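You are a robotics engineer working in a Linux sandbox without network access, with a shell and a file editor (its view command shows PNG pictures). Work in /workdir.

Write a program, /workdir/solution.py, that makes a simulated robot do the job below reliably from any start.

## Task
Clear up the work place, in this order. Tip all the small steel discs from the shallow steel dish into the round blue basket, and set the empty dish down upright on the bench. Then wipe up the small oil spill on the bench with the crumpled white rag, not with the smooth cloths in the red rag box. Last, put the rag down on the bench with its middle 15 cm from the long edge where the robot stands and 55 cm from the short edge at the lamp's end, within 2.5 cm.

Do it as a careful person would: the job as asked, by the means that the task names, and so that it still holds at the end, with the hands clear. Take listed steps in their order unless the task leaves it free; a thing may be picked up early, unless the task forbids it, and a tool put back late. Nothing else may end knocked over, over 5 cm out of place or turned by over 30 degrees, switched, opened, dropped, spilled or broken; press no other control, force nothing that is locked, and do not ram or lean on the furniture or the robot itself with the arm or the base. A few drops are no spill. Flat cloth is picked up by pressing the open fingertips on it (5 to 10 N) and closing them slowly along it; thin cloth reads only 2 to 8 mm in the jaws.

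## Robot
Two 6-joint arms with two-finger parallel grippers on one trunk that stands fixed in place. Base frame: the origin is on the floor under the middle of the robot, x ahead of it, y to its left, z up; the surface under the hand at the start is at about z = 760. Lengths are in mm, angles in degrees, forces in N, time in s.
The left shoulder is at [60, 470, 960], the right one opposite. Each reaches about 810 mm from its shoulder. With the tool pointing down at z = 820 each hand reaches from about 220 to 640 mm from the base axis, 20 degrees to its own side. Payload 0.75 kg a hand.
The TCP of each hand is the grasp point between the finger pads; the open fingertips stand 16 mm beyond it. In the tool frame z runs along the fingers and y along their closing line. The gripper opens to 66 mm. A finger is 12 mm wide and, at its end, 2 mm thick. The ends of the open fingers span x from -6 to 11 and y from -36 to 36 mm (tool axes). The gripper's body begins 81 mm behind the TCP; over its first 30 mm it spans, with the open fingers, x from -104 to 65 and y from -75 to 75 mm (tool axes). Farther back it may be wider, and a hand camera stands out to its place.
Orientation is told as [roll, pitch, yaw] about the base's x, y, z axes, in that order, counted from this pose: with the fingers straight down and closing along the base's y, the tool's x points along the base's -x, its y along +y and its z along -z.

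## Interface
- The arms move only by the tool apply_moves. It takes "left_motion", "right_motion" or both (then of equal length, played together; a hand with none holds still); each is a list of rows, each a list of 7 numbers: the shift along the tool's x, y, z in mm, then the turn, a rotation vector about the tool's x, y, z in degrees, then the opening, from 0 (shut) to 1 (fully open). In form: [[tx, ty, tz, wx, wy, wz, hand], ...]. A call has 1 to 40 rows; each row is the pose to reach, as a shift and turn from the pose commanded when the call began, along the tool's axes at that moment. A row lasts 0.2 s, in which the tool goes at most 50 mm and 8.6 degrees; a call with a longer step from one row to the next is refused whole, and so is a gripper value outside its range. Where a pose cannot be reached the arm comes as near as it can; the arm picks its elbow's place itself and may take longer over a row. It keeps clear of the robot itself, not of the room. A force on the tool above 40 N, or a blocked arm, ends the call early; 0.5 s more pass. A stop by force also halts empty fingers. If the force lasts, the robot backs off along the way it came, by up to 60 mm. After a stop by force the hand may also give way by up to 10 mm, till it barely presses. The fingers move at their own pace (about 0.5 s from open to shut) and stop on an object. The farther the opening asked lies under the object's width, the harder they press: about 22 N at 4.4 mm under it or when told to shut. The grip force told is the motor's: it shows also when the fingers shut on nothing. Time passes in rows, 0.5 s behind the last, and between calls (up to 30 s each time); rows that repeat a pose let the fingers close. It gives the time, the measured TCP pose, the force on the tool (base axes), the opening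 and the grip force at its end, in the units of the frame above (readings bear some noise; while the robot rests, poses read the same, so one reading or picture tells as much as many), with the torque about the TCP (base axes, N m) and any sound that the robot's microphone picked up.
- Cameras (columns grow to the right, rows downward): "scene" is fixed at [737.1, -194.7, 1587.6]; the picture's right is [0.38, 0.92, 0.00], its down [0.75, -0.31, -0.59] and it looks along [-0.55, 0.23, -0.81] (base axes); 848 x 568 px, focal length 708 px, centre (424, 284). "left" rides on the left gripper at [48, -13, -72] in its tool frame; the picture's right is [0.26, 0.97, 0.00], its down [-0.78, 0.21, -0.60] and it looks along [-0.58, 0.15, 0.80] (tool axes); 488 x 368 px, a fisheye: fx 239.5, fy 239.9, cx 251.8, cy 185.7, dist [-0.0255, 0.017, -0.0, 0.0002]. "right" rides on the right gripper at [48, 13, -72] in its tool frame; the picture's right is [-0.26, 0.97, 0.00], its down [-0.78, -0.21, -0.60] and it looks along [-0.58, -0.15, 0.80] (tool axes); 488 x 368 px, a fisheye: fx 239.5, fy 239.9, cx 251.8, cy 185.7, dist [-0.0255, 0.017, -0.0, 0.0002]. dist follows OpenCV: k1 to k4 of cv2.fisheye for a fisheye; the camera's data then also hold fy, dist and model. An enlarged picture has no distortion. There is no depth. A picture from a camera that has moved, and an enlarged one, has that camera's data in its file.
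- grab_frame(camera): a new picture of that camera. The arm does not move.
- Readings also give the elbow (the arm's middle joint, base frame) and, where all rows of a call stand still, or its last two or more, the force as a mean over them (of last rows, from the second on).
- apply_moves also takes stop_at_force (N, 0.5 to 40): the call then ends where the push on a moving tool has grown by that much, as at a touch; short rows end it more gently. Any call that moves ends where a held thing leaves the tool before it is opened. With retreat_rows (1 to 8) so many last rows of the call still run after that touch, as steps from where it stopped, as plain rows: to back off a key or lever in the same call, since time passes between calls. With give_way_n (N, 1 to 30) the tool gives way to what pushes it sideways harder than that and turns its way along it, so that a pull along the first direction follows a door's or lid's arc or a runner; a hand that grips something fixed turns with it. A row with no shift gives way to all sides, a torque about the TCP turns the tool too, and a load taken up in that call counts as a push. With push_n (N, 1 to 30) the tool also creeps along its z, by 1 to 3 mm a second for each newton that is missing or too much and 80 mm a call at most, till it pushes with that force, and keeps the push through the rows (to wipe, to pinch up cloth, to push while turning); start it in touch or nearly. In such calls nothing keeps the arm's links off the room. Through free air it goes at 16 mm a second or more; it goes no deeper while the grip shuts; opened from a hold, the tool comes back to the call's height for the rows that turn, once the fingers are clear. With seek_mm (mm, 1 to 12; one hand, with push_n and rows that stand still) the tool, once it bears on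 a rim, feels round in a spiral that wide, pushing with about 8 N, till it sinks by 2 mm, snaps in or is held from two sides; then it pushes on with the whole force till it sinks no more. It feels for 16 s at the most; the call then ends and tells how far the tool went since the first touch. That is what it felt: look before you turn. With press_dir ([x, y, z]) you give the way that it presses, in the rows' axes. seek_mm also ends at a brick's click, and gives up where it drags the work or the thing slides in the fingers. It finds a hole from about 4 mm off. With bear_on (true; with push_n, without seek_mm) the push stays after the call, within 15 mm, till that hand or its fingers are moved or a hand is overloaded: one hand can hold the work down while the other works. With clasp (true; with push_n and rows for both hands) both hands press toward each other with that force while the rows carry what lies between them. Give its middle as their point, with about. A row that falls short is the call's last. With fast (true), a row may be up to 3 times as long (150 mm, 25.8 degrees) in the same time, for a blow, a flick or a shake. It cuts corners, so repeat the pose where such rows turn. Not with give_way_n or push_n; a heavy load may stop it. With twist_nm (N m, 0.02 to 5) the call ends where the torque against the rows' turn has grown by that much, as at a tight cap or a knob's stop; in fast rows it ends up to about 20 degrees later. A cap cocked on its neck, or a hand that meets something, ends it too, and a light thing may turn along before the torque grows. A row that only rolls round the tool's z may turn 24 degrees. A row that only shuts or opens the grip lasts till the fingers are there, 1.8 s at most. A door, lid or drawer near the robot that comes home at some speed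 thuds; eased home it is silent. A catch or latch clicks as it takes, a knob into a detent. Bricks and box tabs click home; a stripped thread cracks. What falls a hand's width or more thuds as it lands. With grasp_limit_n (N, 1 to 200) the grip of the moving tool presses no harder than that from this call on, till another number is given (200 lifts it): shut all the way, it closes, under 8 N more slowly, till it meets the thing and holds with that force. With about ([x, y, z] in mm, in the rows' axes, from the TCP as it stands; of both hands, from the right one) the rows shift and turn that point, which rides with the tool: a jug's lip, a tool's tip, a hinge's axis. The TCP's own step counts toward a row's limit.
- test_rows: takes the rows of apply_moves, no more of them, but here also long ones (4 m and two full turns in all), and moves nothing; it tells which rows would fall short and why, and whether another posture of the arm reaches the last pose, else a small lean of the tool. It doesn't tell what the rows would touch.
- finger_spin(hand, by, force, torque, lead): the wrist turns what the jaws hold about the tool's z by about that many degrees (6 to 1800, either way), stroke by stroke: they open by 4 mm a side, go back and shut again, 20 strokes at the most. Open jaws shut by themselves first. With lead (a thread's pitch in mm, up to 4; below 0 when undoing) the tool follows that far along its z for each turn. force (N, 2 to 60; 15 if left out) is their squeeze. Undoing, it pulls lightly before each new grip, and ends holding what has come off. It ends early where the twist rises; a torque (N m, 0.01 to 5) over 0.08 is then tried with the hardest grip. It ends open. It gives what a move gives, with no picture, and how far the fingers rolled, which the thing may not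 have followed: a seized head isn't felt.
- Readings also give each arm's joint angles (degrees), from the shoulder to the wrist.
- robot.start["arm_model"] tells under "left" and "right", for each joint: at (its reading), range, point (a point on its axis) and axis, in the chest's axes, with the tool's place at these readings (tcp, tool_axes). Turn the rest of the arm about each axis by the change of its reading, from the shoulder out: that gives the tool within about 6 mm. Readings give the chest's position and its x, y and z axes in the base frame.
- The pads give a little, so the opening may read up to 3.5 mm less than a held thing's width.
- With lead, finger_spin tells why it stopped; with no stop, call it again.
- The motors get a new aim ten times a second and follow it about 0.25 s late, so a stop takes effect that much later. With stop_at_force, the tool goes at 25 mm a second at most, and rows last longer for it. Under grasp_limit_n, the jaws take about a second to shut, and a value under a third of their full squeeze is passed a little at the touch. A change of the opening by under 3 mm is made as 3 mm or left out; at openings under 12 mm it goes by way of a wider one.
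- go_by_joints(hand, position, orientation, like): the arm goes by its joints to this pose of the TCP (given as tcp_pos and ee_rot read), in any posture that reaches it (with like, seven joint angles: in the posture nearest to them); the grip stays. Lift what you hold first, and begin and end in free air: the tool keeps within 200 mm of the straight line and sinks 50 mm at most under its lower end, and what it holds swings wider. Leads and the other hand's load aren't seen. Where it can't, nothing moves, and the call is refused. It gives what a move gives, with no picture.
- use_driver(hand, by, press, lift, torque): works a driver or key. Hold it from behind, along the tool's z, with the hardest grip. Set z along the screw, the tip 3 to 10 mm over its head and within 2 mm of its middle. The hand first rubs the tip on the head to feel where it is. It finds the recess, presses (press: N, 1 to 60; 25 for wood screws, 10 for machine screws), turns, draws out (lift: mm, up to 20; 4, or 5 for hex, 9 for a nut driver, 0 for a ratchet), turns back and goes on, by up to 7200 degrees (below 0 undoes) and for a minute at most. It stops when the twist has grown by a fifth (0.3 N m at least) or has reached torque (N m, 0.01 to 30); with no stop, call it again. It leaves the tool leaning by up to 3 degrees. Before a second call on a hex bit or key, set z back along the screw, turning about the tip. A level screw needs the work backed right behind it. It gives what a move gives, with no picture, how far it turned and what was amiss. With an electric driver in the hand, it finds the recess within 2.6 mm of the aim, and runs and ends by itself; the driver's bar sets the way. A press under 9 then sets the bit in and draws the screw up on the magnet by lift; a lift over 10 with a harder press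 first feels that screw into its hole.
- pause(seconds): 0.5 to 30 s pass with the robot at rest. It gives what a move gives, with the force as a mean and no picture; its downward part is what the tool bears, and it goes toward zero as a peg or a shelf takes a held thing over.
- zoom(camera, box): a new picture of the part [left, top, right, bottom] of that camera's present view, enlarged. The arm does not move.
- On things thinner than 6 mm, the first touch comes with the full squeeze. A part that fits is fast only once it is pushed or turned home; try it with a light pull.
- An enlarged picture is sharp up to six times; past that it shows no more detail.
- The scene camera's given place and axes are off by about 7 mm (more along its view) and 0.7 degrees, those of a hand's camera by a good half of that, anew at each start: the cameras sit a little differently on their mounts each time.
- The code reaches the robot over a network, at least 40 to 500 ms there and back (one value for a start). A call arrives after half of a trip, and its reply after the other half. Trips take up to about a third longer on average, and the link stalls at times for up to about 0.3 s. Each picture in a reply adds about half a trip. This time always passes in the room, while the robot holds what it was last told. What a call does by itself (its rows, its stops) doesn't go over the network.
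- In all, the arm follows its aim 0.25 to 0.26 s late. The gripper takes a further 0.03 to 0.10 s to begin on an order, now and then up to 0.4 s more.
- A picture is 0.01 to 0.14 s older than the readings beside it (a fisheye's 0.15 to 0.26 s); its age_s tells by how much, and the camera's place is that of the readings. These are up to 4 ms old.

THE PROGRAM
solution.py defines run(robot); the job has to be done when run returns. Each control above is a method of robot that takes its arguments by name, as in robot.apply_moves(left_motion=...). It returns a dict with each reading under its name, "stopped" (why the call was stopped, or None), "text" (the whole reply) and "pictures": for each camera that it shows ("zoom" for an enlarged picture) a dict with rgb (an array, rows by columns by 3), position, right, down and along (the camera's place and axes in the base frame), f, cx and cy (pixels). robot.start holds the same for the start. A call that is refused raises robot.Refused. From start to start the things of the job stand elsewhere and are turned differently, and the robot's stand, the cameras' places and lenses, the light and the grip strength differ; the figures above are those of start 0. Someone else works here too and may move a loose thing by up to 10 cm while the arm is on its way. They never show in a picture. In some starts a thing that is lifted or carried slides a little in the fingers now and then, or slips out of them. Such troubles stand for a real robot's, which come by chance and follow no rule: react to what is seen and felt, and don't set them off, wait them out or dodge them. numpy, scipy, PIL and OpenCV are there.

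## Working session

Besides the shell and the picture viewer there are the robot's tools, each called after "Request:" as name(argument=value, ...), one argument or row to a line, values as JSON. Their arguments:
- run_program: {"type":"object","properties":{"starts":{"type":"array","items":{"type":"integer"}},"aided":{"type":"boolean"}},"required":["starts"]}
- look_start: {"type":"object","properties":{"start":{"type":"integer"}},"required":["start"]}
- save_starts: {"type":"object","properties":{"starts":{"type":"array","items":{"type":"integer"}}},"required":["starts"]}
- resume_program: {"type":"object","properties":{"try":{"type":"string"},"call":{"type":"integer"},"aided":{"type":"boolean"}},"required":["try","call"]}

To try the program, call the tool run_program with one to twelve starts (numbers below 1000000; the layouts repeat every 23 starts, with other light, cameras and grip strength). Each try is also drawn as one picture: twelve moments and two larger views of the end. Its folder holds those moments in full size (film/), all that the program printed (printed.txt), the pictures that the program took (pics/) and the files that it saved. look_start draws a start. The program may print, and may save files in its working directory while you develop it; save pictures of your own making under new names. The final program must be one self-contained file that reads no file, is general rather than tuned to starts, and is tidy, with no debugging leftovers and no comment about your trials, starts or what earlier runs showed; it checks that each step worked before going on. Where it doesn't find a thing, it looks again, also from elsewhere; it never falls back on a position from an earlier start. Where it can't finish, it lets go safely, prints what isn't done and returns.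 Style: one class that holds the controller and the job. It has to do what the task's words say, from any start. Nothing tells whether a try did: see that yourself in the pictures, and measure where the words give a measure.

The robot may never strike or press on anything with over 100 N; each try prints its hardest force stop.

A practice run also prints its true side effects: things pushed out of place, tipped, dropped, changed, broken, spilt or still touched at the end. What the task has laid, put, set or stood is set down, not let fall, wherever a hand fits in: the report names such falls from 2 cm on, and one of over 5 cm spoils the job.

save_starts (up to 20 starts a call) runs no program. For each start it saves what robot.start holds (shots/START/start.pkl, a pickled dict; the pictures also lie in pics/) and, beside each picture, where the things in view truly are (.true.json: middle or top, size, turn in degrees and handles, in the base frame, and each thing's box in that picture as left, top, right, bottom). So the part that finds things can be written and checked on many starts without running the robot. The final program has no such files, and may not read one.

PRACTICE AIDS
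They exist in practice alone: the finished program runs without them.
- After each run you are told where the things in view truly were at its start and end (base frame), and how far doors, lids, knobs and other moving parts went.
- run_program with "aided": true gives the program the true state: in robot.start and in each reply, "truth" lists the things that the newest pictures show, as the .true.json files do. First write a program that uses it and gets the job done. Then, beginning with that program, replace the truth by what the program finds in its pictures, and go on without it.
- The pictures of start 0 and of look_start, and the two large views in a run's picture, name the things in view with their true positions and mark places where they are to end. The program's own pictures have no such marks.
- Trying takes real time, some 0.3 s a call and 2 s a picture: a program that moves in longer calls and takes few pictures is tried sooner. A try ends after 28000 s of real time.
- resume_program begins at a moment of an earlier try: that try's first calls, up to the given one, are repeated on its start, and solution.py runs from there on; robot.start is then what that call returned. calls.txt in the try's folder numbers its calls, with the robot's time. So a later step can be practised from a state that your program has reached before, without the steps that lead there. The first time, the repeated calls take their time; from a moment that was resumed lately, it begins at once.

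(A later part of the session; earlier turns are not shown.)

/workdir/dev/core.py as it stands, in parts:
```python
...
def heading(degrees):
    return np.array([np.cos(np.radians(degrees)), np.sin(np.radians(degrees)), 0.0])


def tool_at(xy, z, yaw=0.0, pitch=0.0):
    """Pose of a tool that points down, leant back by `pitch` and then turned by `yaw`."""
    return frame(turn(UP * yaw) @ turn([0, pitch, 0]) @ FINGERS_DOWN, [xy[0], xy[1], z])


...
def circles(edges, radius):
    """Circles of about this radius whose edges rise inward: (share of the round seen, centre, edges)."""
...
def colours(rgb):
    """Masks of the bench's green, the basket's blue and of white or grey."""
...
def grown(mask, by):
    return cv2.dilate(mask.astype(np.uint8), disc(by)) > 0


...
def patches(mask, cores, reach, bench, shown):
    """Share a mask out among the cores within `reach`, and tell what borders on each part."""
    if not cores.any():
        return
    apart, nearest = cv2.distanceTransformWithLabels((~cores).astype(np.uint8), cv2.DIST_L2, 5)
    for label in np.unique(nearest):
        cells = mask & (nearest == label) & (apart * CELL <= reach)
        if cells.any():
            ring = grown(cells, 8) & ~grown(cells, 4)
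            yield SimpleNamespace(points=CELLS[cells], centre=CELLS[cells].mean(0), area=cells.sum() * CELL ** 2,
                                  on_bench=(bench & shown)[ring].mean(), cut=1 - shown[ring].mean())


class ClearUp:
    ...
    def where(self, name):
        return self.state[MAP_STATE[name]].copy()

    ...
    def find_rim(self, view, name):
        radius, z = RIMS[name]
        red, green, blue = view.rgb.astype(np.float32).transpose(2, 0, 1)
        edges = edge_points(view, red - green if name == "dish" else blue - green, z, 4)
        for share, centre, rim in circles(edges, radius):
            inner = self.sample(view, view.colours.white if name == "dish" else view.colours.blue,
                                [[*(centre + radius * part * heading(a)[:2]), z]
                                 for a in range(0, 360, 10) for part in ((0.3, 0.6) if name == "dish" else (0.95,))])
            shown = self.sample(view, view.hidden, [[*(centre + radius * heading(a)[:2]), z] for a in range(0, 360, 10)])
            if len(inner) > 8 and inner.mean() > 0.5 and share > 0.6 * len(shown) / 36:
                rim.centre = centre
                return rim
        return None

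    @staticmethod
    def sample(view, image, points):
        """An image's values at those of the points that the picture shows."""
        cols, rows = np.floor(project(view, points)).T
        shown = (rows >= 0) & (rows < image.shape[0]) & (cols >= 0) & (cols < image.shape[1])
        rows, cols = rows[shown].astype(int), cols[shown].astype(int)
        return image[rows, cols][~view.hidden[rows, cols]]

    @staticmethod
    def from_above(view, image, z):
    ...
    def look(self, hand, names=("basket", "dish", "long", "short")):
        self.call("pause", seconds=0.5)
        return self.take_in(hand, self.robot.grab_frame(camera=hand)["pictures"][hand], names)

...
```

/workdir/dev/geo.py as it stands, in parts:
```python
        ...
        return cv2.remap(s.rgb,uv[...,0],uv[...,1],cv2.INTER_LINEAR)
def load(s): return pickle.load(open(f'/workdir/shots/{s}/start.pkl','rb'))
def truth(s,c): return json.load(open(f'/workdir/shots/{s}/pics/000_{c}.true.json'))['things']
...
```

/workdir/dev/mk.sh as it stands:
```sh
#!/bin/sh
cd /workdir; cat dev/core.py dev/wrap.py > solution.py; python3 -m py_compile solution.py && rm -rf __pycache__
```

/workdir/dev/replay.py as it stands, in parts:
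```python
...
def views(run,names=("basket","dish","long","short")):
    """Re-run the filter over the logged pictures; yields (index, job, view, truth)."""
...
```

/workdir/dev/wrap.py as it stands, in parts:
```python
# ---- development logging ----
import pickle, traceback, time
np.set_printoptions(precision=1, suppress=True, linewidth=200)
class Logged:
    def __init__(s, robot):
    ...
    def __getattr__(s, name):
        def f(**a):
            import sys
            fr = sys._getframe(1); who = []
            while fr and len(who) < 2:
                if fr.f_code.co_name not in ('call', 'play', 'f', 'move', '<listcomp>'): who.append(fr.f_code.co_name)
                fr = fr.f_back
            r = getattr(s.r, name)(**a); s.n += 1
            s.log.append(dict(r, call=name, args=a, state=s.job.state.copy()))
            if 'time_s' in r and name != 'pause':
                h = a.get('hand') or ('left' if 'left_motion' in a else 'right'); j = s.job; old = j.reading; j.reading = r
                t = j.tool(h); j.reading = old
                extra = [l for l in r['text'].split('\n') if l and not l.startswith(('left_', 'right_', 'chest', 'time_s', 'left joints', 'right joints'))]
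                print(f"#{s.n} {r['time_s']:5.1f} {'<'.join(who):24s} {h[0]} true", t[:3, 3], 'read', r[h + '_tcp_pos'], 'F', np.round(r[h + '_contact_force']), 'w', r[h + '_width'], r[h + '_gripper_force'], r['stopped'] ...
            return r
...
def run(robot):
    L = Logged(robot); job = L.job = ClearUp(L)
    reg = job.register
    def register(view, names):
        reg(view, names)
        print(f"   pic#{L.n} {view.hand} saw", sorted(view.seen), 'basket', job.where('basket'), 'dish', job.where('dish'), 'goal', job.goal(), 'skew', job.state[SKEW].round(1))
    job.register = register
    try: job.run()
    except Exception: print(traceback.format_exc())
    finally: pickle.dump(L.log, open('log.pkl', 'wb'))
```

View /workdir/dev/t.png

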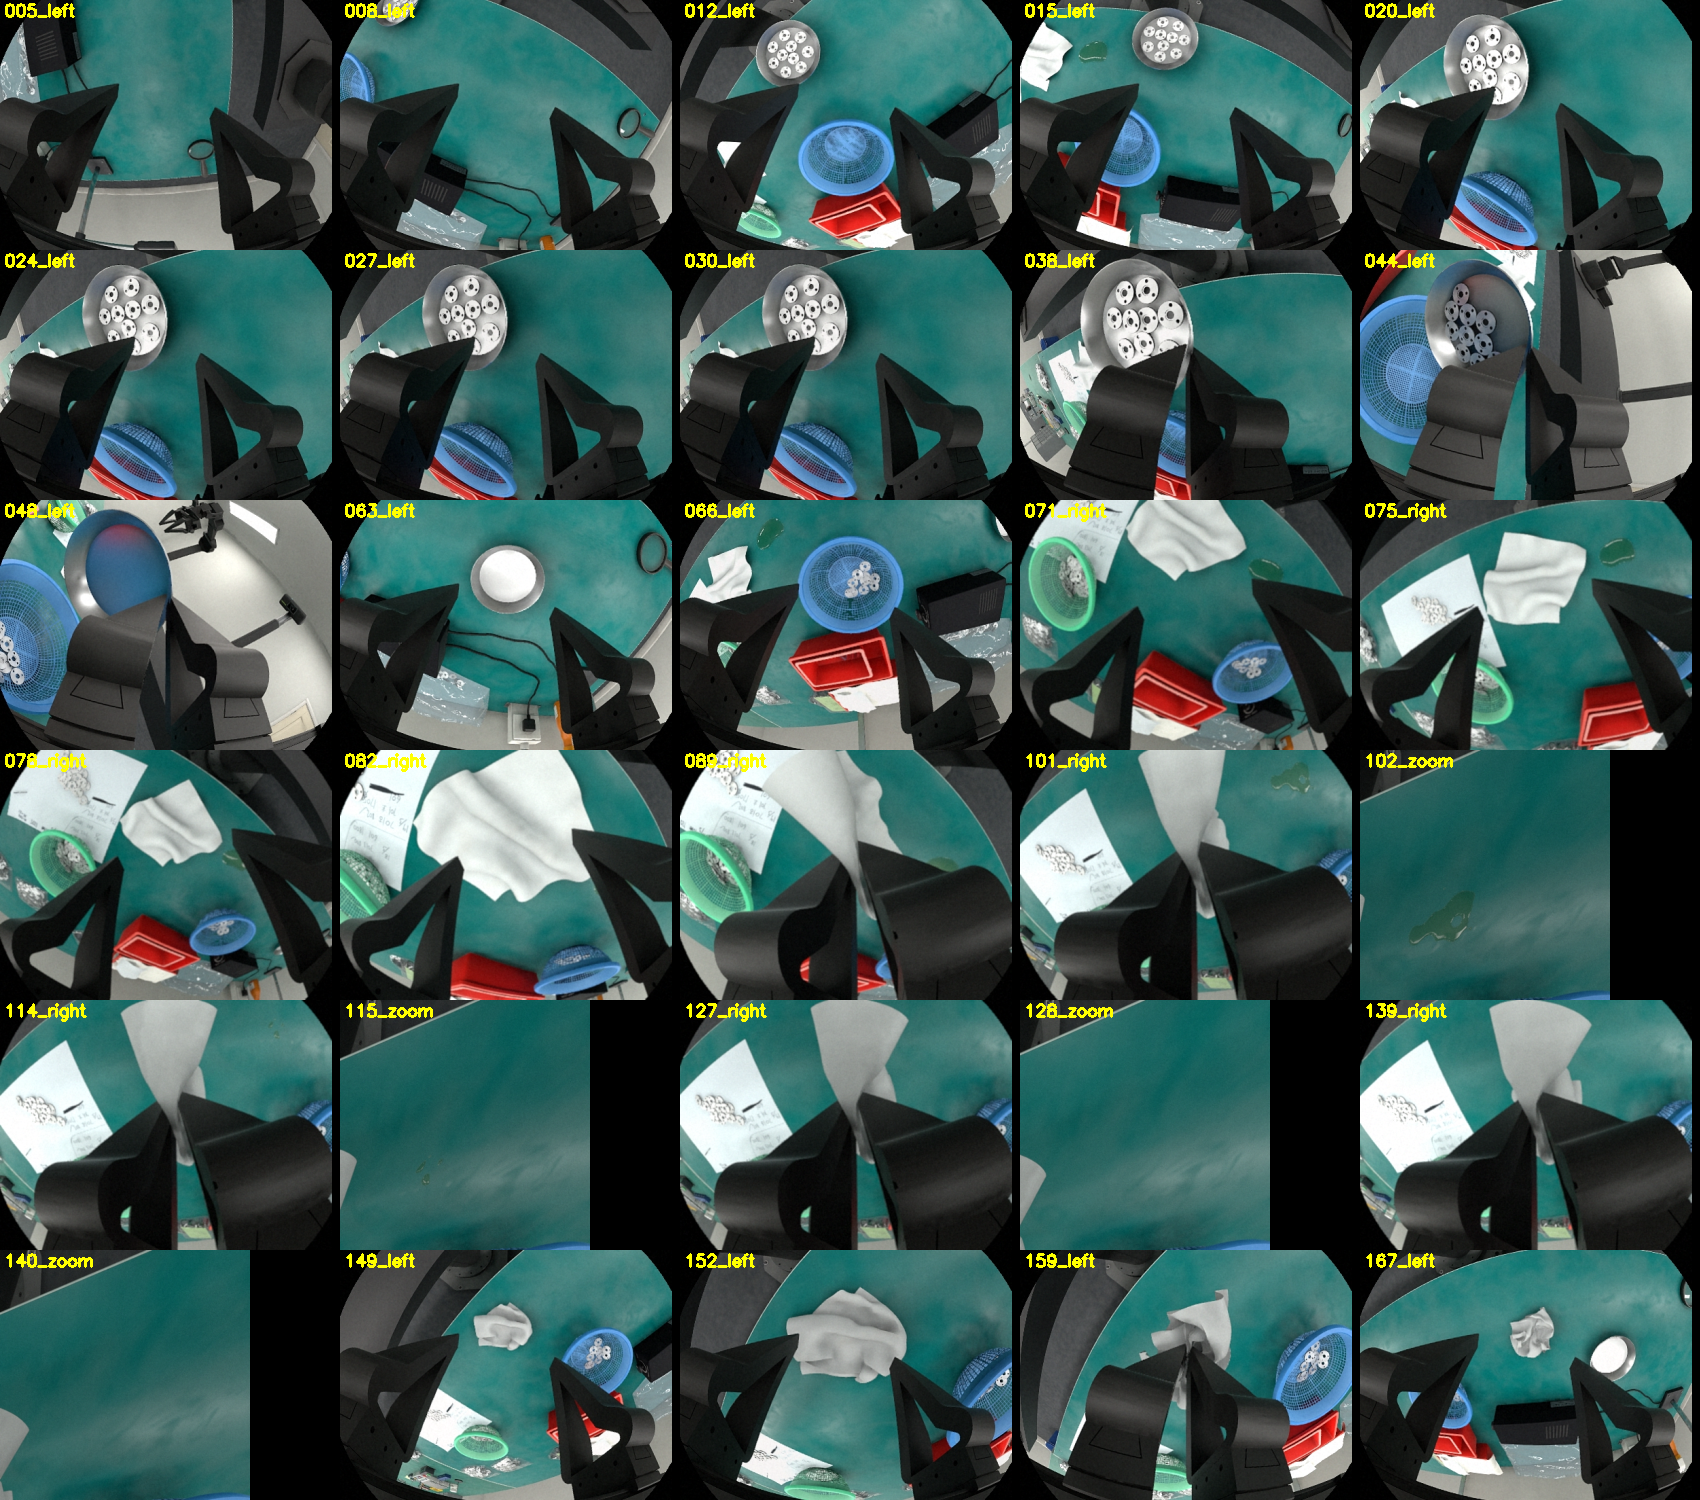

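```bash
cd /workdir; python3 - <<'E'
import pickle,cv2,numpy as np
ims=[]
for s in range(0,24):
    d=pickle.load(open(f'shots/{s}/start.pkl','rb'))
    im=cv2.resize(d['pictures']['scene']['rgb'][...,::-1],None,fx=.42,fy=.42,interpolation=cv2.INTER_AREA).copy()
    cv2.putText(im,str(s),(4,16),0,.55,(0,255,255),2); ims.append(im)
print(set(i.shape for i in ims))
cv2.imwrite('dev/t.png',np.vstack([np.hstack(ims[i:i+4]) for i in range(0,24,4)]))
E
cat runs/009_start19/calls.txt | head -30
```

```text
{(239, 356, 3)}
1 2.7 s go_by_joints
2 4.3 s go_by_joints
3 5.5 s pause
4 5.6 s grab_frame
5 7.5 s go_by_joints
6 8.7 s pause
7 8.8 s grab_frame
8 10.5 s go_by_joints
9 11.7 s pause
10 11.8 s grab_frame
11 13.6 s go_by_joints
12 14.7 s pause
13 14.9 s grab_frame
14 16.8 s go_by_joints
15 18.7 s apply_moves
16 19.9 s pause
17 20.1 s grab_frame
18 21.2 s apply_moves
19 22.6 s pause
20 22.8 s grab_frame
21 23.8 s apply_moves
22 25.0 s pause
23 25.2 s grab_frame
24 26.2 s apply_moves
25 27.4 s pause
26 27.5 s grab_frame
27 29.4 s apply_moves
28 31.3 s apply_moves
29 33.9 s apply_moves
30 37.0 s apply_moves
```

View /workdir/dev/t.png

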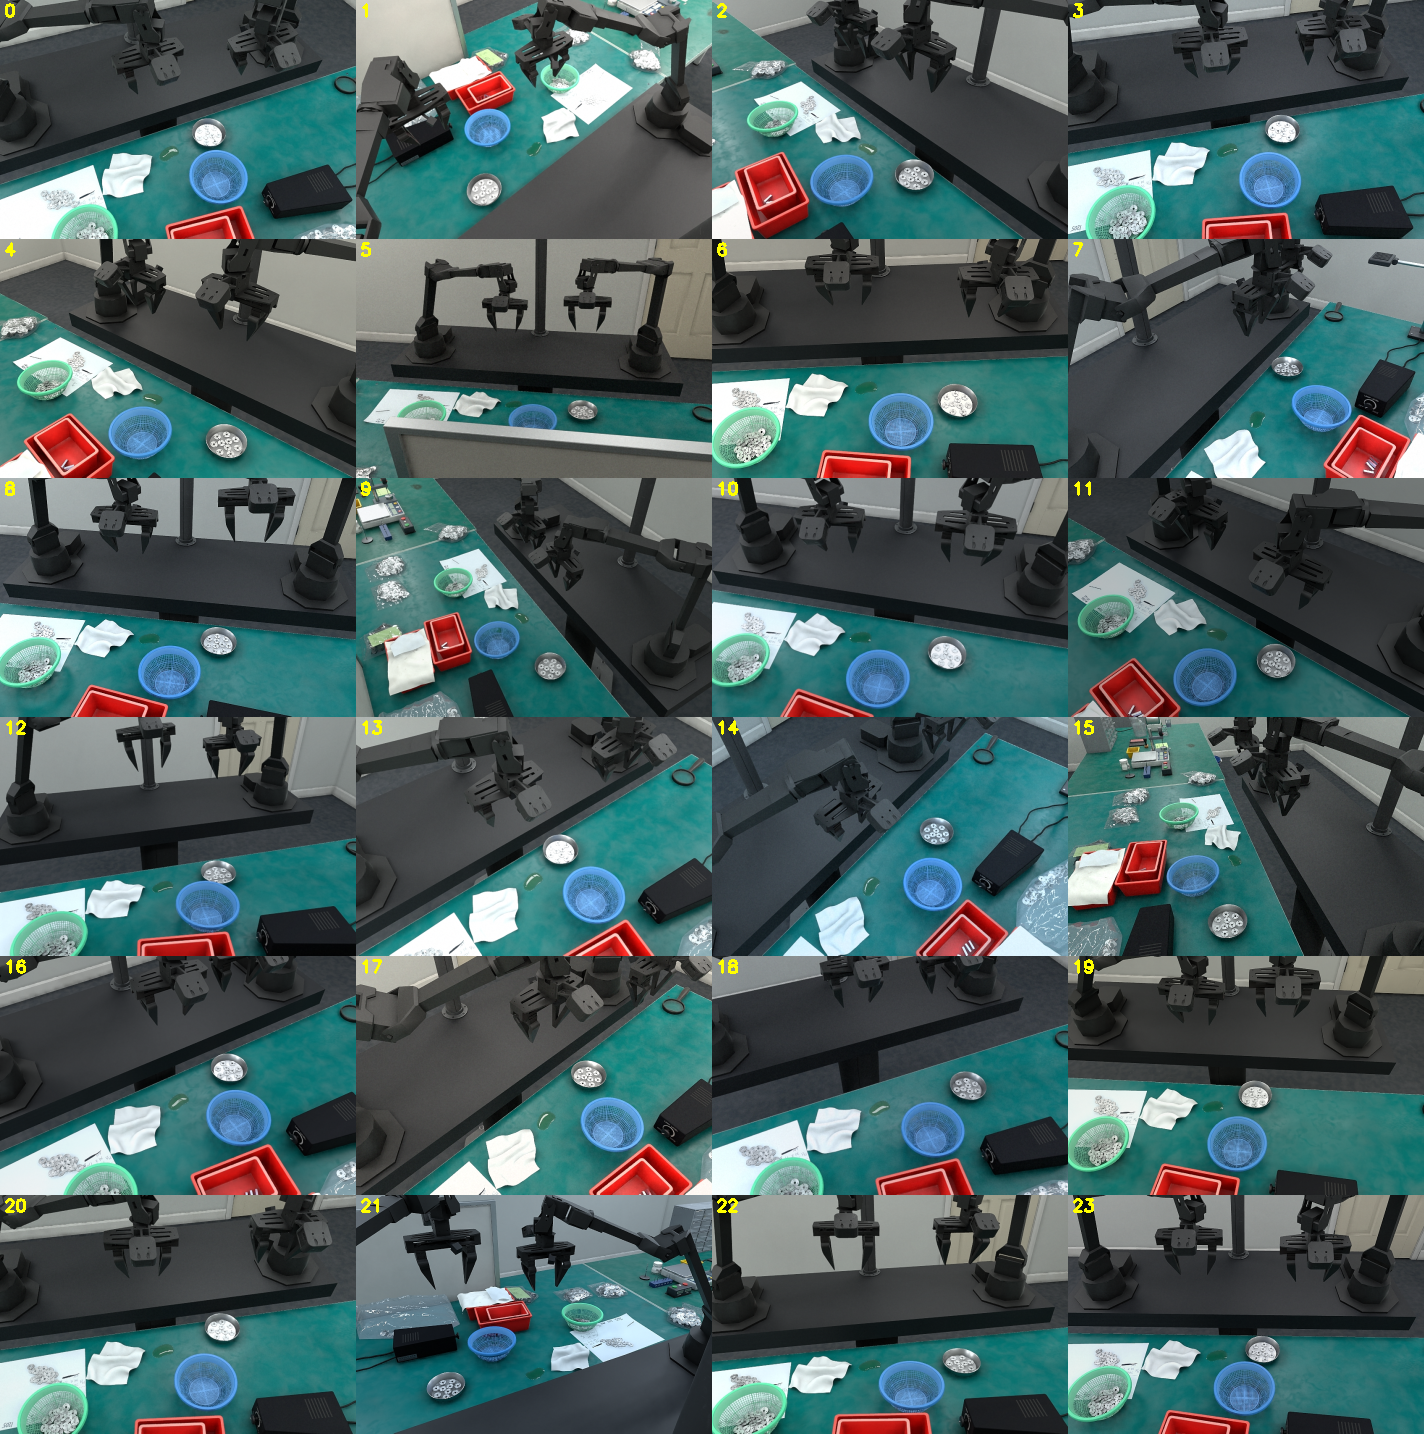

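```bash
cd /workdir/dev; python3 - <<'E'
s=open('core.py').read()
old=s[s.index("        for share, centre, rim in circles(edges, radius):"):s.index("    @staticmethod\n    def sample")]
new='''        for share, centre, rim in circles(edges, radius):
            if name == "dish":
                inner = self.sample(view, view.colours.white, ring(centre, [0.3 * radius, 0.6 * radius], z))
            else:
                inner = self.sample(view, view.colours.blue, ring(centre, [0.95 * radius], z))
            outer = self.sample(view, view.colours.bench, ring(centre, [radius + 4], z))
            if len(inner) > 8 and inner.mean() > 0.5 and share > 0.6 * outer.sum() / 36:
                rim.centre = centre
                return rim
        return None

'''
s=s.replace(old,new)
s=s.replace('''def tool_at(''','''def ring(centre, radii, z):
    """Points on level circles, ten degrees apart."""
    return np.array([np.r_[centre, z] + radius * heading(angle) for radius in radii for angle in range(0, 360, 10)])


def tool_at(''',1)
s=s.replace("            ring = grown(cells, 8) & ~grown(cells, 4)","            fringe = grown(cells, 8) & ~grown(cells, 4)").replace("[ring].mean()","[fringe].mean()")
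open('core.py','w').write(s)
E
cat > t_v.py <<'E'
import sys
from replay import *
for run in sys.argv[1:]:
    print(run)
    for i,j,v,tr in views(run):
        if v.dist is None: continue
        t={x['name']:x for x in tr} if tr else {}
        print(i,v.hand,sorted(v.seen),j.where('basket'),j.where('dish'))
E
python3 t_v.py 009_start19 009_start0 009_start12 | cut -c1-150
```

```text
009_start19
0 left ['basket', 'dish', 'long'] [485.8  93.8] [289.5 139.1]
0 right ['basket', 'dish', 'long'] [485.   80.5] [288.8 121.9]
4 left ['long', 'short'] [486.4  79.3] [291.3 125.5]
7 left ['dish', 'long'] [487.   83.3] [291.9 129.4]
10 left ['basket', 'dish', 'long'] [488.3  83.7] [292.4 129.5]
13 left ['basket', 'dish', 'long'] [487.8  83.1] [291.9 129.1]
17 left ['dish', 'long'] [487.7  83.3] [291.9 129.9]
20 left ['dish', 'long'] [487.9  82.9] [292.2 129.9]
23 left ['dish', 'long'] [488.   82.8] [292.3 130. ]
26 left ['dish', 'long'] [488.1  82.7] [292.4 130. ]
32 left ['long'] [488.1  82.8] [292.4 129.9]
36 left ['long'] [487.8  84. ] [291.9 130.2]
39 left [] [487.8  84. ] [291.9 130.2]
50 left ['dish'] [487.8  84. ] [476.3 473.3]
53 left ['basket', 'long'] [488.9  83.1] [477.2 472.7]
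57 right ['long'] [491.2  85.1] [477.6 474.8]
60 right ['long'] [491.4  85.2] [477.6 475. ]
63 right ['long'] [493.   86.8] [477.8 476.5]
66 right [] [493.   86.8] [477.8 476.5]
72 right [] [493.   86.8] [477.8 476.5]
81 right [] [493.   86.8] [477.8 476.5]
91 right [] [493.   86.8] [477.8 476.5]
101 right [] [493.   86.8] [477.8 476.5]
111 right [] [493.   86.8] [477.8 476.5]
120 left ['basket', 'long'] [492.2  87.1] [477.  476.6]
123 left [] [492.2  87.1] [477.  476.6]
129 left [] [492.2  87.1] [477.  476.6]
136 left ['dish', 'long'] [492.   87.3] [476.1 476.1]
009_start0
0 left ['basket', 'dish', 'long'] [443.7  29.4] [276.   77.1]
0 right ['basket', 'dish', 'long'] [436.4  30.5] [269.8  83.4]
4 left ['long', 'short'] [435.8  32.9] [269.4  86.8]
7 left ['long'] [436.4  34.6] [270.1  88.7]
10 left ['basket', 'dish', 'long'] [434.6  39.7] [268.4  93.1]
13 left ['dish', 'long'] [434.4  40. ] [268.2  93.4]
17 left ['dish', 'long'] [433.3  40.3] [267.4  93.8]
24 left ['long'] [433.3  40.4] [267.4  93.8]
28 left ['long'] [433.7  39.2] [267.9  93.1]
31 left [] [433.7  39.2] [267.9  93.1]
42 left ['dish'] [433.9  38.9] [413.8 437.5]
45 left ['basket', 'long'] [433.9  39. ] [413.4 437.4]
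49 right ['basket', 'long'] [433.1  37.1] [414.3 436.1]
52 right ['long'] [433.1  37.1] [414.4 436. ]
55 right ['basket', 'long'] [435.8  38. ] [415.7 437.4]
58 right [] [435.8  38. ] [415.7 437.4]
64 right ['long'] [436.2  37.6] [416.3 437.3]
73 right ['long'] [436.3  37.7] [416.3 437.3]
83 right ['long'] [436.3  37.7] [416.3 437.4]
93 right ['long'] [436.3  37.7] [416.3 437.4]
103 right ['long'] [436.3  37.7] [416.3 437.4]
112 left ['basket', 'long'] [435.5  38.4] [415.1 437.7]
115 left [] [435.5  38.4] [415.1 437.7]
121 left [] [435.5  38.4] [415.1 437.7]
128 left ['basket', 'dish', 'long'] [433.9  41.8] [410.9 435.2]
009_start12
0 left ['dish', 'long'] [0. 0.] [389.9 118.5]
0 right ['basket', 'dish', 'long'] [537.   22.4] [386.  110.4]
4 left ['long', 'short'] [536.4  31.5] [385.5 119.7]
7 left ['dish', 'long'] [532.8  39.3] [380.7 126.5]
10 left ['basket', 'dish', 'long'] [533.   37.5] [378.8 126.5]
13 left ['dish', 'long'] [533.3  37.8] [378.9 126.6]
17 left ['dish'] [532.8  37.4] [378.5 126.3]
23 left ['long'] [532.1  38. ] [377.9 126.6]
27 left ['long'] [532.   38.6] [377.6 127. ]
30 left [] [532.   38.6] [377.6 127. ]
41 left ['dish'] [532.   38.6] [509.2 432.8]
44 left ['basket', 'long'] [532.6  38.1] [509.5 432.6]
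48 right ['basket', 'long'] [535.5  41.4] [509.9 435.7]
51 right ['long'] [535.7  41.4] [510.  435.7]
54 right ['basket', 'long'] [536.6  41.9] [510.4 436.3]
57 right [] [536.6  41.9] [510.4 436.3]
63 right ['long'] [536.8  41.9] [510.6 436.3]
72 right ['long'] [536.9  42. ] [510.6 436.4]
82 right ['long'] [536.9  42. ] [510.6 436.4]
92 right ['long'] [536.9  42. ] [510.6 436.4]
102 right ['long'] [536.9  42. ] [510.6 436.4]
111 left ['basket', 'long'] [536.5  42.6] [509.8 436.8]
114 left [] [536.5  42.6] [509.8 436.8]
120 left [] [536.5  42.6] [509.8 436.8]
127 left ['dish', 'long'] [536.3  42.9] [508.  436.3]
```

```bash
cd /workdir/dev; python3 - <<'E'
s=open('wrap.py').read()
s=s.replace("    try: job.run()\n","    if DISH_ONLY: job.wipe_up = job.put_away = lambda *a: None\n    try: job.run()\n")
s=s.replace("import pickle, traceback, time","import pickle, traceback, time\nDISH_ONLY = True\nT0 = time.time()")
s=s.replace('''print(f"#{s.n} {r['time_s']:5.1f} ''','''print(f"#{s.n} {r['time_s']:5.1f} [{time.time() - T0:4.0f}] ''')
open('wrap.py','w').write(s)
E
./mk.sh
```

```text
(no output)
```

Request:
run_program(
  starts=[1,2,3,4,5,6,7,8,9,10,11,13],
  aided=true,
)

```text
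start 1: the program ran to its end; ended at 81 s after 44 calls; force stops 0; side effects: none; picture: runs/010_start1/film.png
truly, at the start (base frame, mm): steel sample dish middle [273.0, 178.0, 772.0], turned -14.0 degrees; blue basket middle [445.0, 40.0, 793.0], turned -90.0 degrees; sample disc middle [285.0, 175.0, 765.0], turned 83.0 degrees; sample disc middle [270.0, 190.0, 765.0], turned 83.0 degrees; sample disc middle [265.0, 169.0, 765.0], turned 48.0 degrees; sample disc middle [305.0, 170.0, 765.0], turned 20.0 degrees; sample disc middle [299.0, 198.0, 765.0], turned -7.0 degrees; sample disc middle [274.0, 211.0, 765.0], turned 32.0 degrees; sample disc middle [248.0, 199.0, 765.0], turned 35.0 degrees; sample disc middle [241.0, 171.0, 765.0], turned -8.0 degrees; sample disc middle [258.0, 149.0, 765.0], turned -8.0 degrees; sample disc middle [287.0, 148.0, 765.0], turned 106.0 degrees; green bench top top [635.0, -650.0, 760.0], turned -90.0 degrees; white rag middle [313.0, -197.0, 768.0], its own corners [[227.0, -219.0, 760.0], [348.0, -282.0, 760.0], [387.0, -169.0, 764.0], [282.0, -105.0, 760.0]], 76% lying open; lamp dimmer middle [582.0, 244.0, 794.0], turned -5.0 degrees; dimmer dial middle [557.0, 136.0, 797.0], turned to 0.0 degrees (shut 0.0, open 270.0)
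truly, at the end (base frame, mm): steel sample dish middle [420.0, 439.0, 772.0], turned 41.0 degrees; blue basket middle [445.0, 40.0, 793.0], turned -90.0 degrees; sample disc middle [477.0, 55.0, 767.0], turned -41.0 degrees; sample disc middle [481.0, 70.0, 772.0], turned 78.0 degrees; sample disc middle [448.0, 66.0, 767.0], turned 147.0 degrees; sample disc middle [434.0, 68.0, 766.0], turned 83.0 degrees; sample disc middle [461.0, 75.0, 768.0], turned 32.0 degrees; sample disc middle [474.0, 33.0, 766.0], turned -117.0 degrees; sample disc middle [473.0, 20.0, 765.0], turned 102.0 degrees; sample disc middle [459.0, 46.0, 767.0], turned 56.0 degrees; sample disc middle [458.0, 49.0, 765.0], turned -94.0 degrees; green bench top top [635.0, -650.0, 760.0], turned -90.0 degrees; white rag middle [313.0, -197.0, 768.0], its own corners [[227.0, -219.0, 760.0], [348.0, -282.0, 760.0], [387.0, -169.0, 764.0], [282.0, -105.0, 760.0]], 76% lying open; dimmer dial middle [557.0, 136.0, 797.0], turned to 0.0 degrees (shut 0.0, open 270.0); steel disc middle [316.0, -377.0, 764.0], turned -14.0 degrees; steel disc middle [320.0, -369.0, 761.0], turned -67.0 degrees
truly, parts that move: dimmer dial turns from 0 (shut) to 270 (open) degrees: 0 at the start, 0 to 0 on the way, 0 at the end
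8 [  68] press<grasp_dish         l true [301.3 225.2 785.1] read [295.4, 229.3, 781.7] F [ 3.  1. 12.] w 43.9 0.1  
#20  25.8 [  78] set_jaws<grasp_dish      l true [300.4 226.  783.5] read [294.6, 230.1, 780.1] F [-4.  3.  6.] w 3.2 27.9  
#21  28.9 [  97] empty_dish<run           l true [294.  229.8 882.9] read [290.9, 236.8, 878.3] F [ -1.   1. -12.] w 3.2 27.9  
   pic#23 left saw ['long'] basket [442.2  38.5] dish [273.  176.7] goal [347.3 270.3] skew -0.5
#24  36.1 [ 165] empty_dish<run           l true [346.8   3.9 886.7] read [350.2, 4.8, 890.6] F [-8. 21. -3.] w 3.2 28.0  
#25  43.4 [ 251] empty_dish<run           l true [392.7  48.8 925.7] read [382.6, 51.7, 916.2] F [-9.  4.  1.] w 3.2 28.2  
   pic#27 left saw [] basket [442.2  38.5] dish [273.  176.7] goal [347.3 270.3] skew -0.5
#28  50.3 [ 316] empty_dish<run           l true [433.4  87.8 940.9] read [418.3, 86.1, 933.0] F [-18.   7.   6.] w 3.2 28.4  heard: thud, thud
   pic#30 left saw [] basket [442.2  38.5] dish [273.  176.7] goal [347.3 270.3] skew -0.5
#31  57.6 [ 339] empty_dish<run           l true [345.3   2.9 893.2] read [348.2, 3.9, 898.2] F [-8. 21. -2.] w 3.2 28.6  
#32  62.3 [ 353] empty_dish<run           l true [393.2 480.5 895.2] read [386.3, 481.7, 891.6] F [-13.  -5.  -2.] w 3.2 28.2  
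#33  64.8 [ 360] empty_dish<run           l true [399.4 482.8 789.7] read [392.9, 479.5, 787.6] F [4. 1. 6.] w 3.2 27.9  
#34  66.6 [ 366] press<empty_dish         l true [398.6 482.9 783.9] read [392.2, 479.4, 781.9] F [2. 1. 6.] w 3.2 27.9  
#35  68.9 [ 370] set_jaws<empty_dish      l true [399.7 479.6 784.5] read [393.2, 476.0, 782.5] F [ 5. -2. 10.] w 43.0 0.2  
#36  70.9 [ 375] nudge<empty_dish         l true [381.2 500.9 836.7] read [374.0, 499.8, 833.9] F [ -2.  -2. -11.] w 44.3 0.1  
#37  72.4 [ 379] nudge<empty_dish         l true [384.5 498.6 927. ] read [377.0, 500.6, 922.9] F [  0.  -2. -10.] w 44.3 0.2  
#38  74.2 [ 382] set_jaws<empty_dish      l true [385.  499.2 929.1] read [377.5, 501.3, 925.0] F [ 1. -1. -8.] w 66.1 0.1  
#39  75.7 [ 385] travel<look_down_on      l true [397.2 427.8 925.9] read [395.9, 434.7, 926.5] F [-15.   2.  -3.] w 66.1 0.1  
   pic#41 left saw ['dish'] basket [442.2  38.5] dish [421.4 434.4] goal [347.3 270.4] skew -0.5
#42  79.4 [ 397] travel<look_down_on      l true [403.5  59.7 972.5] read [405.5, 64.9, 973.0] F [-20.  25.  -8.] w 66.1 0.1  
   pic#44 left saw ['basket', 'long'] basket [443.2  37. ] dish [422.1 434.1] goal [348.3 269.7] skew -0.5

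start 2: the program ran to its end; ended at 81 s after 44 calls; force stops 0; side effects: none; picture: runs/010_start2/film.png
truly, at the start (base frame, mm): steel sample dish middle [268.0, 134.0, 772.0], turned 108.0 degrees; blue basket middle [445.0, 40.0, 793.0], turned -90.0 degrees; sample disc middle [264.0, 146.0, 765.0], turned -155.0 degrees; sample disc middle [260.0, 125.0, 765.0], turned -155.0 degrees; sample disc middle [280.0, 132.0, 765.0], turned 170.0 degrees; sample disc middle [258.0, 165.0, 765.0], turned 142.0 degrees; sample disc middle [237.0, 145.0, 765.0], turned 115.0 degrees; sample disc middle [240.0, 117.0, 765.0], turned 154.0 degrees; sample disc middle [264.0, 102.0, 765.0], turned 157.0 degrees; sample disc middle [291.0, 111.0, 765.0], turned 114.0 degrees; sample disc middle [300.0, 137.0, 765.0], turned 114.0 degrees; sample disc middle [286.0, 161.0, 765.0], turned -132.0 degrees; green bench top top [635.0, -650.0, 760.0], turned -90.0 degrees; white rag middle [313.0, -197.0, 768.0], its own corners [[227.0, -219.0, 760.0], [349.0, -282.0, 760.0], [387.0, -168.0, 764.0], [282.0, -105.0, 760.0]], 76% lying open; dimmer dial middle [557.0, 136.0, 797.0], turned to 0.0 degrees (shut 0.0, open 270.0); passed disc middle [451.0, -310.0, 770.0], turned -61.0 degrees
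truly, at the end (base frame, mm): steel sample dish middle [421.0, 439.0, 772.0], turned 160.0 degrees; blue basket middle [445.0, 40.0, 793.0], turned -90.0 degrees; sample disc middle [466.0, 68.0, 768.0], turned -66.0 degrees; sample disc middle [459.0, 66.0, 766.0], turned 120.0 degrees; sample disc middle [453.0, 74.0, 766.0], turned -18.0 degrees; sample disc middle [449.0, 56.0, 767.0], turned -45.0 degrees; sample disc middle [473.0, 24.0, 765.0], turned -14.0 degrees; sample disc middle [484.0, 68.0, 772.0], turned 3.0 degrees; sample disc middle [479.0, 46.0, 766.0], turned -115.0 degrees; sample disc middle [470.0, 58.0, 767.0], turned -153.0 degrees; sample disc middle [430.0, 59.0, 765.0], turned -67.0 degrees; sample disc middle [435.0, 78.0, 768.0], turned -32.0 degrees; white rag middle [313.0, -197.0, 768.0], its own corners [[227.0, -219.0, 760.0], [349.0, -282.0, 760.0], [387.0, -168.0, 764.0], [282.0, -105.0, 760.0]], 76% lying open; dimmer dial middle [557.0, 136.0, 797.0], turned to 0.0 degrees (shut 0.0, open 270.0); steel disc middle [317.0, -377.0, 764.0], turned -14.0 degrees; steel disc middle [320.0, -369.0, 761.0], turned -67.0 degrees
truly, parts that move: dimmer dial turns from 0 (shut) to 270 (open) degrees: 0 at the start, 0 to 0 on the way, 0 at the end
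ress<grasp_dish         l true [290.4 181.9 785. ] read [292.9, 184.9, 782.1] F [-3.  5.  9.] w 43.9 0.2  
#20  26.4 [  73] set_jaws<grasp_dish      l true [289.3 181.1 784. ] read [291.8, 184.1, 781.1] F [-6.  6.  6.] w 2.0 32.5  
#21  29.5 [  91] empty_dish<run           l true [284.7 187.1 882. ] read [288.6, 190.6, 878.7] F [ -1.   1. -12.] w 2.0 33.1  
   pic#23 left saw ['long'] basket [436.5  36.3] dish [262.6 130.7] goal [342.  269.7] skew -0.5
#24  36.6 [ 147] empty_dish<run           l true [341.4   2.8 889.4] read [347.3, 1.1, 891.6] F [-7. 22. -1.] w 2.0 33.3  
#25  41.5 [ 190] empty_dish<run           l true [387.9  46.8 927.9] read [388.7, 49.1, 921.1] F [-11.   6.   1.] w 2.0 33.3  
   pic#27 left saw [] basket [436.5  36.3] dish [262.6 130.7] goal [342.  269.7] skew -0.5
#28  48.5 [ 251] empty_dish<run           l true [428.   85.9 941.1] read [424.2, 84.9, 934.8] F [-18.   7.   6.] w 2.0 32.9  heard: thud, thud, thud
   pic#30 left saw [] basket [436.5  36.3] dish [262.6 130.7] goal [342.  269.7] skew -0.5
#31  56.0 [ 275] empty_dish<run           l true [341.2   1.6 895.4] read [346.1, -0.3, 898.9] F [-8. 21. -1.] w 2.0 33.0  
#32  60.8 [ 290] empty_dish<run           l true [390.  480.  895.8] read [389.6, 484.3, 893.9] F [-14.  -5.  -2.] w 2.0 33.3  
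#33  63.5 [ 296] empty_dish<run           l true [395.4 483.9 792. ] read [394.6, 486.7, 790.5] F [3. 3. 6.] w 2.0 32.8  
#34  65.3 [ 302] press<empty_dish         l true [395.2 484.  785.9] read [394.4, 486.7, 784.4] F [3. 2. 6.] w 2.0 32.8  
#35  68.3 [ 308] set_jaws<empty_dish      l true [394.7 484.2 785.7] read [393.9, 486.9, 784.2] F [-3. -2. -2.] w 44.2 0.0  
#36  70.4 [ 313] nudge<empty_dish         l true [376.1 499.8 838.2] read [375.0, 503.5, 836.3] F [  1.  -2. -11.] w 44.2 0.1  
#37  71.9 [ 318] nudge<empty_dish         l true [378.5 500.3 926.8] read [377.7, 505.2, 924.6] F [  0.  -2. -12.] w 44.2 0.1  
#38  73.8 [ 321] set_jaws<empty_dish      l true [378.4 501.1 928.6] read [377.6, 506.0, 926.4] F [ 1.  1. -9.] w 66.0 0.1  
#39  75.3 [ 324] travel<look_down_on      l true [392.3 427.3 926. ] read [395.8, 432.2, 926.5] F [-15.   2.  -2.] w 66.0 0.1  
   pic#41 left saw ['dish'] basket [436.5  36.2] dish [417.7 434.6] goal [342.  269.7] skew -0.5
#42  79.1 [ 335] travel<look_down_on      l true [398.1  57.9 973.1] read [403.7, 59.4, 973.7] F [-18.  24.  -9.] w 66.0 0.2  
   pic#44 left saw ['basket', 'long'] basket [437.5  35.1] dish [418.5 434.1] goal [342.9 269.8] skew -0.5

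start 3: the program ran to its end; ended at 82 s after 44 calls; force stops 0; side effects: none; picture: runs/010_start3/film.png
truly, at the start (base frame, mm): steel sample dish middle [261.0, 132.0, 772.0], turned 130.0 degrees; blue basket middle [445.0, 40.0, 793.0], turned -90.0 degrees; sample disc middle [253.0, 141.0, 765.0], turned -133.0 degrees; sample disc middle [257.0, 120.0, 765.0], turned -133.0 degrees; sample disc middle [273.0, 134.0, 765.0], turned -168.0 degrees; sample disc middle [240.0, 157.0, 765.0], turned 165.0 degrees; sample disc middle [228.0, 131.0, 765.0], turned 137.0 degrees; sample disc middle [241.0, 106.0, 765.0], turned 177.0 degrees; sample disc middle [269.0, 100.0, 765.0], turned 180.0 degrees; sample disc middle [291.0, 119.0, 765.0], turned 136.0 degrees; sample disc middle [290.0, 147.0, 765.0], turned 136.0 degrees; sample disc middle [267.0, 164.0, 765.0], turned -110.0 degrees; white rag middle [313.0, -197.0, 768.0], its own corners [[227.0, -219.0, 760.0], [349.0, -282.0, 760.0], [387.0, -168.0, 764.0], [282.0, -105.0, 760.0]], 76% lying open; dimmer dial middle [557.0, 136.0, 797.0], turned to 0.0 degrees (shut 0.0, open 270.0); lamp dimmer middle [582.0, 244.0, 794.0], turned -4.0 degrees; small red box middle [594.0, -72.0, 798.0], turned -98.0 degrees
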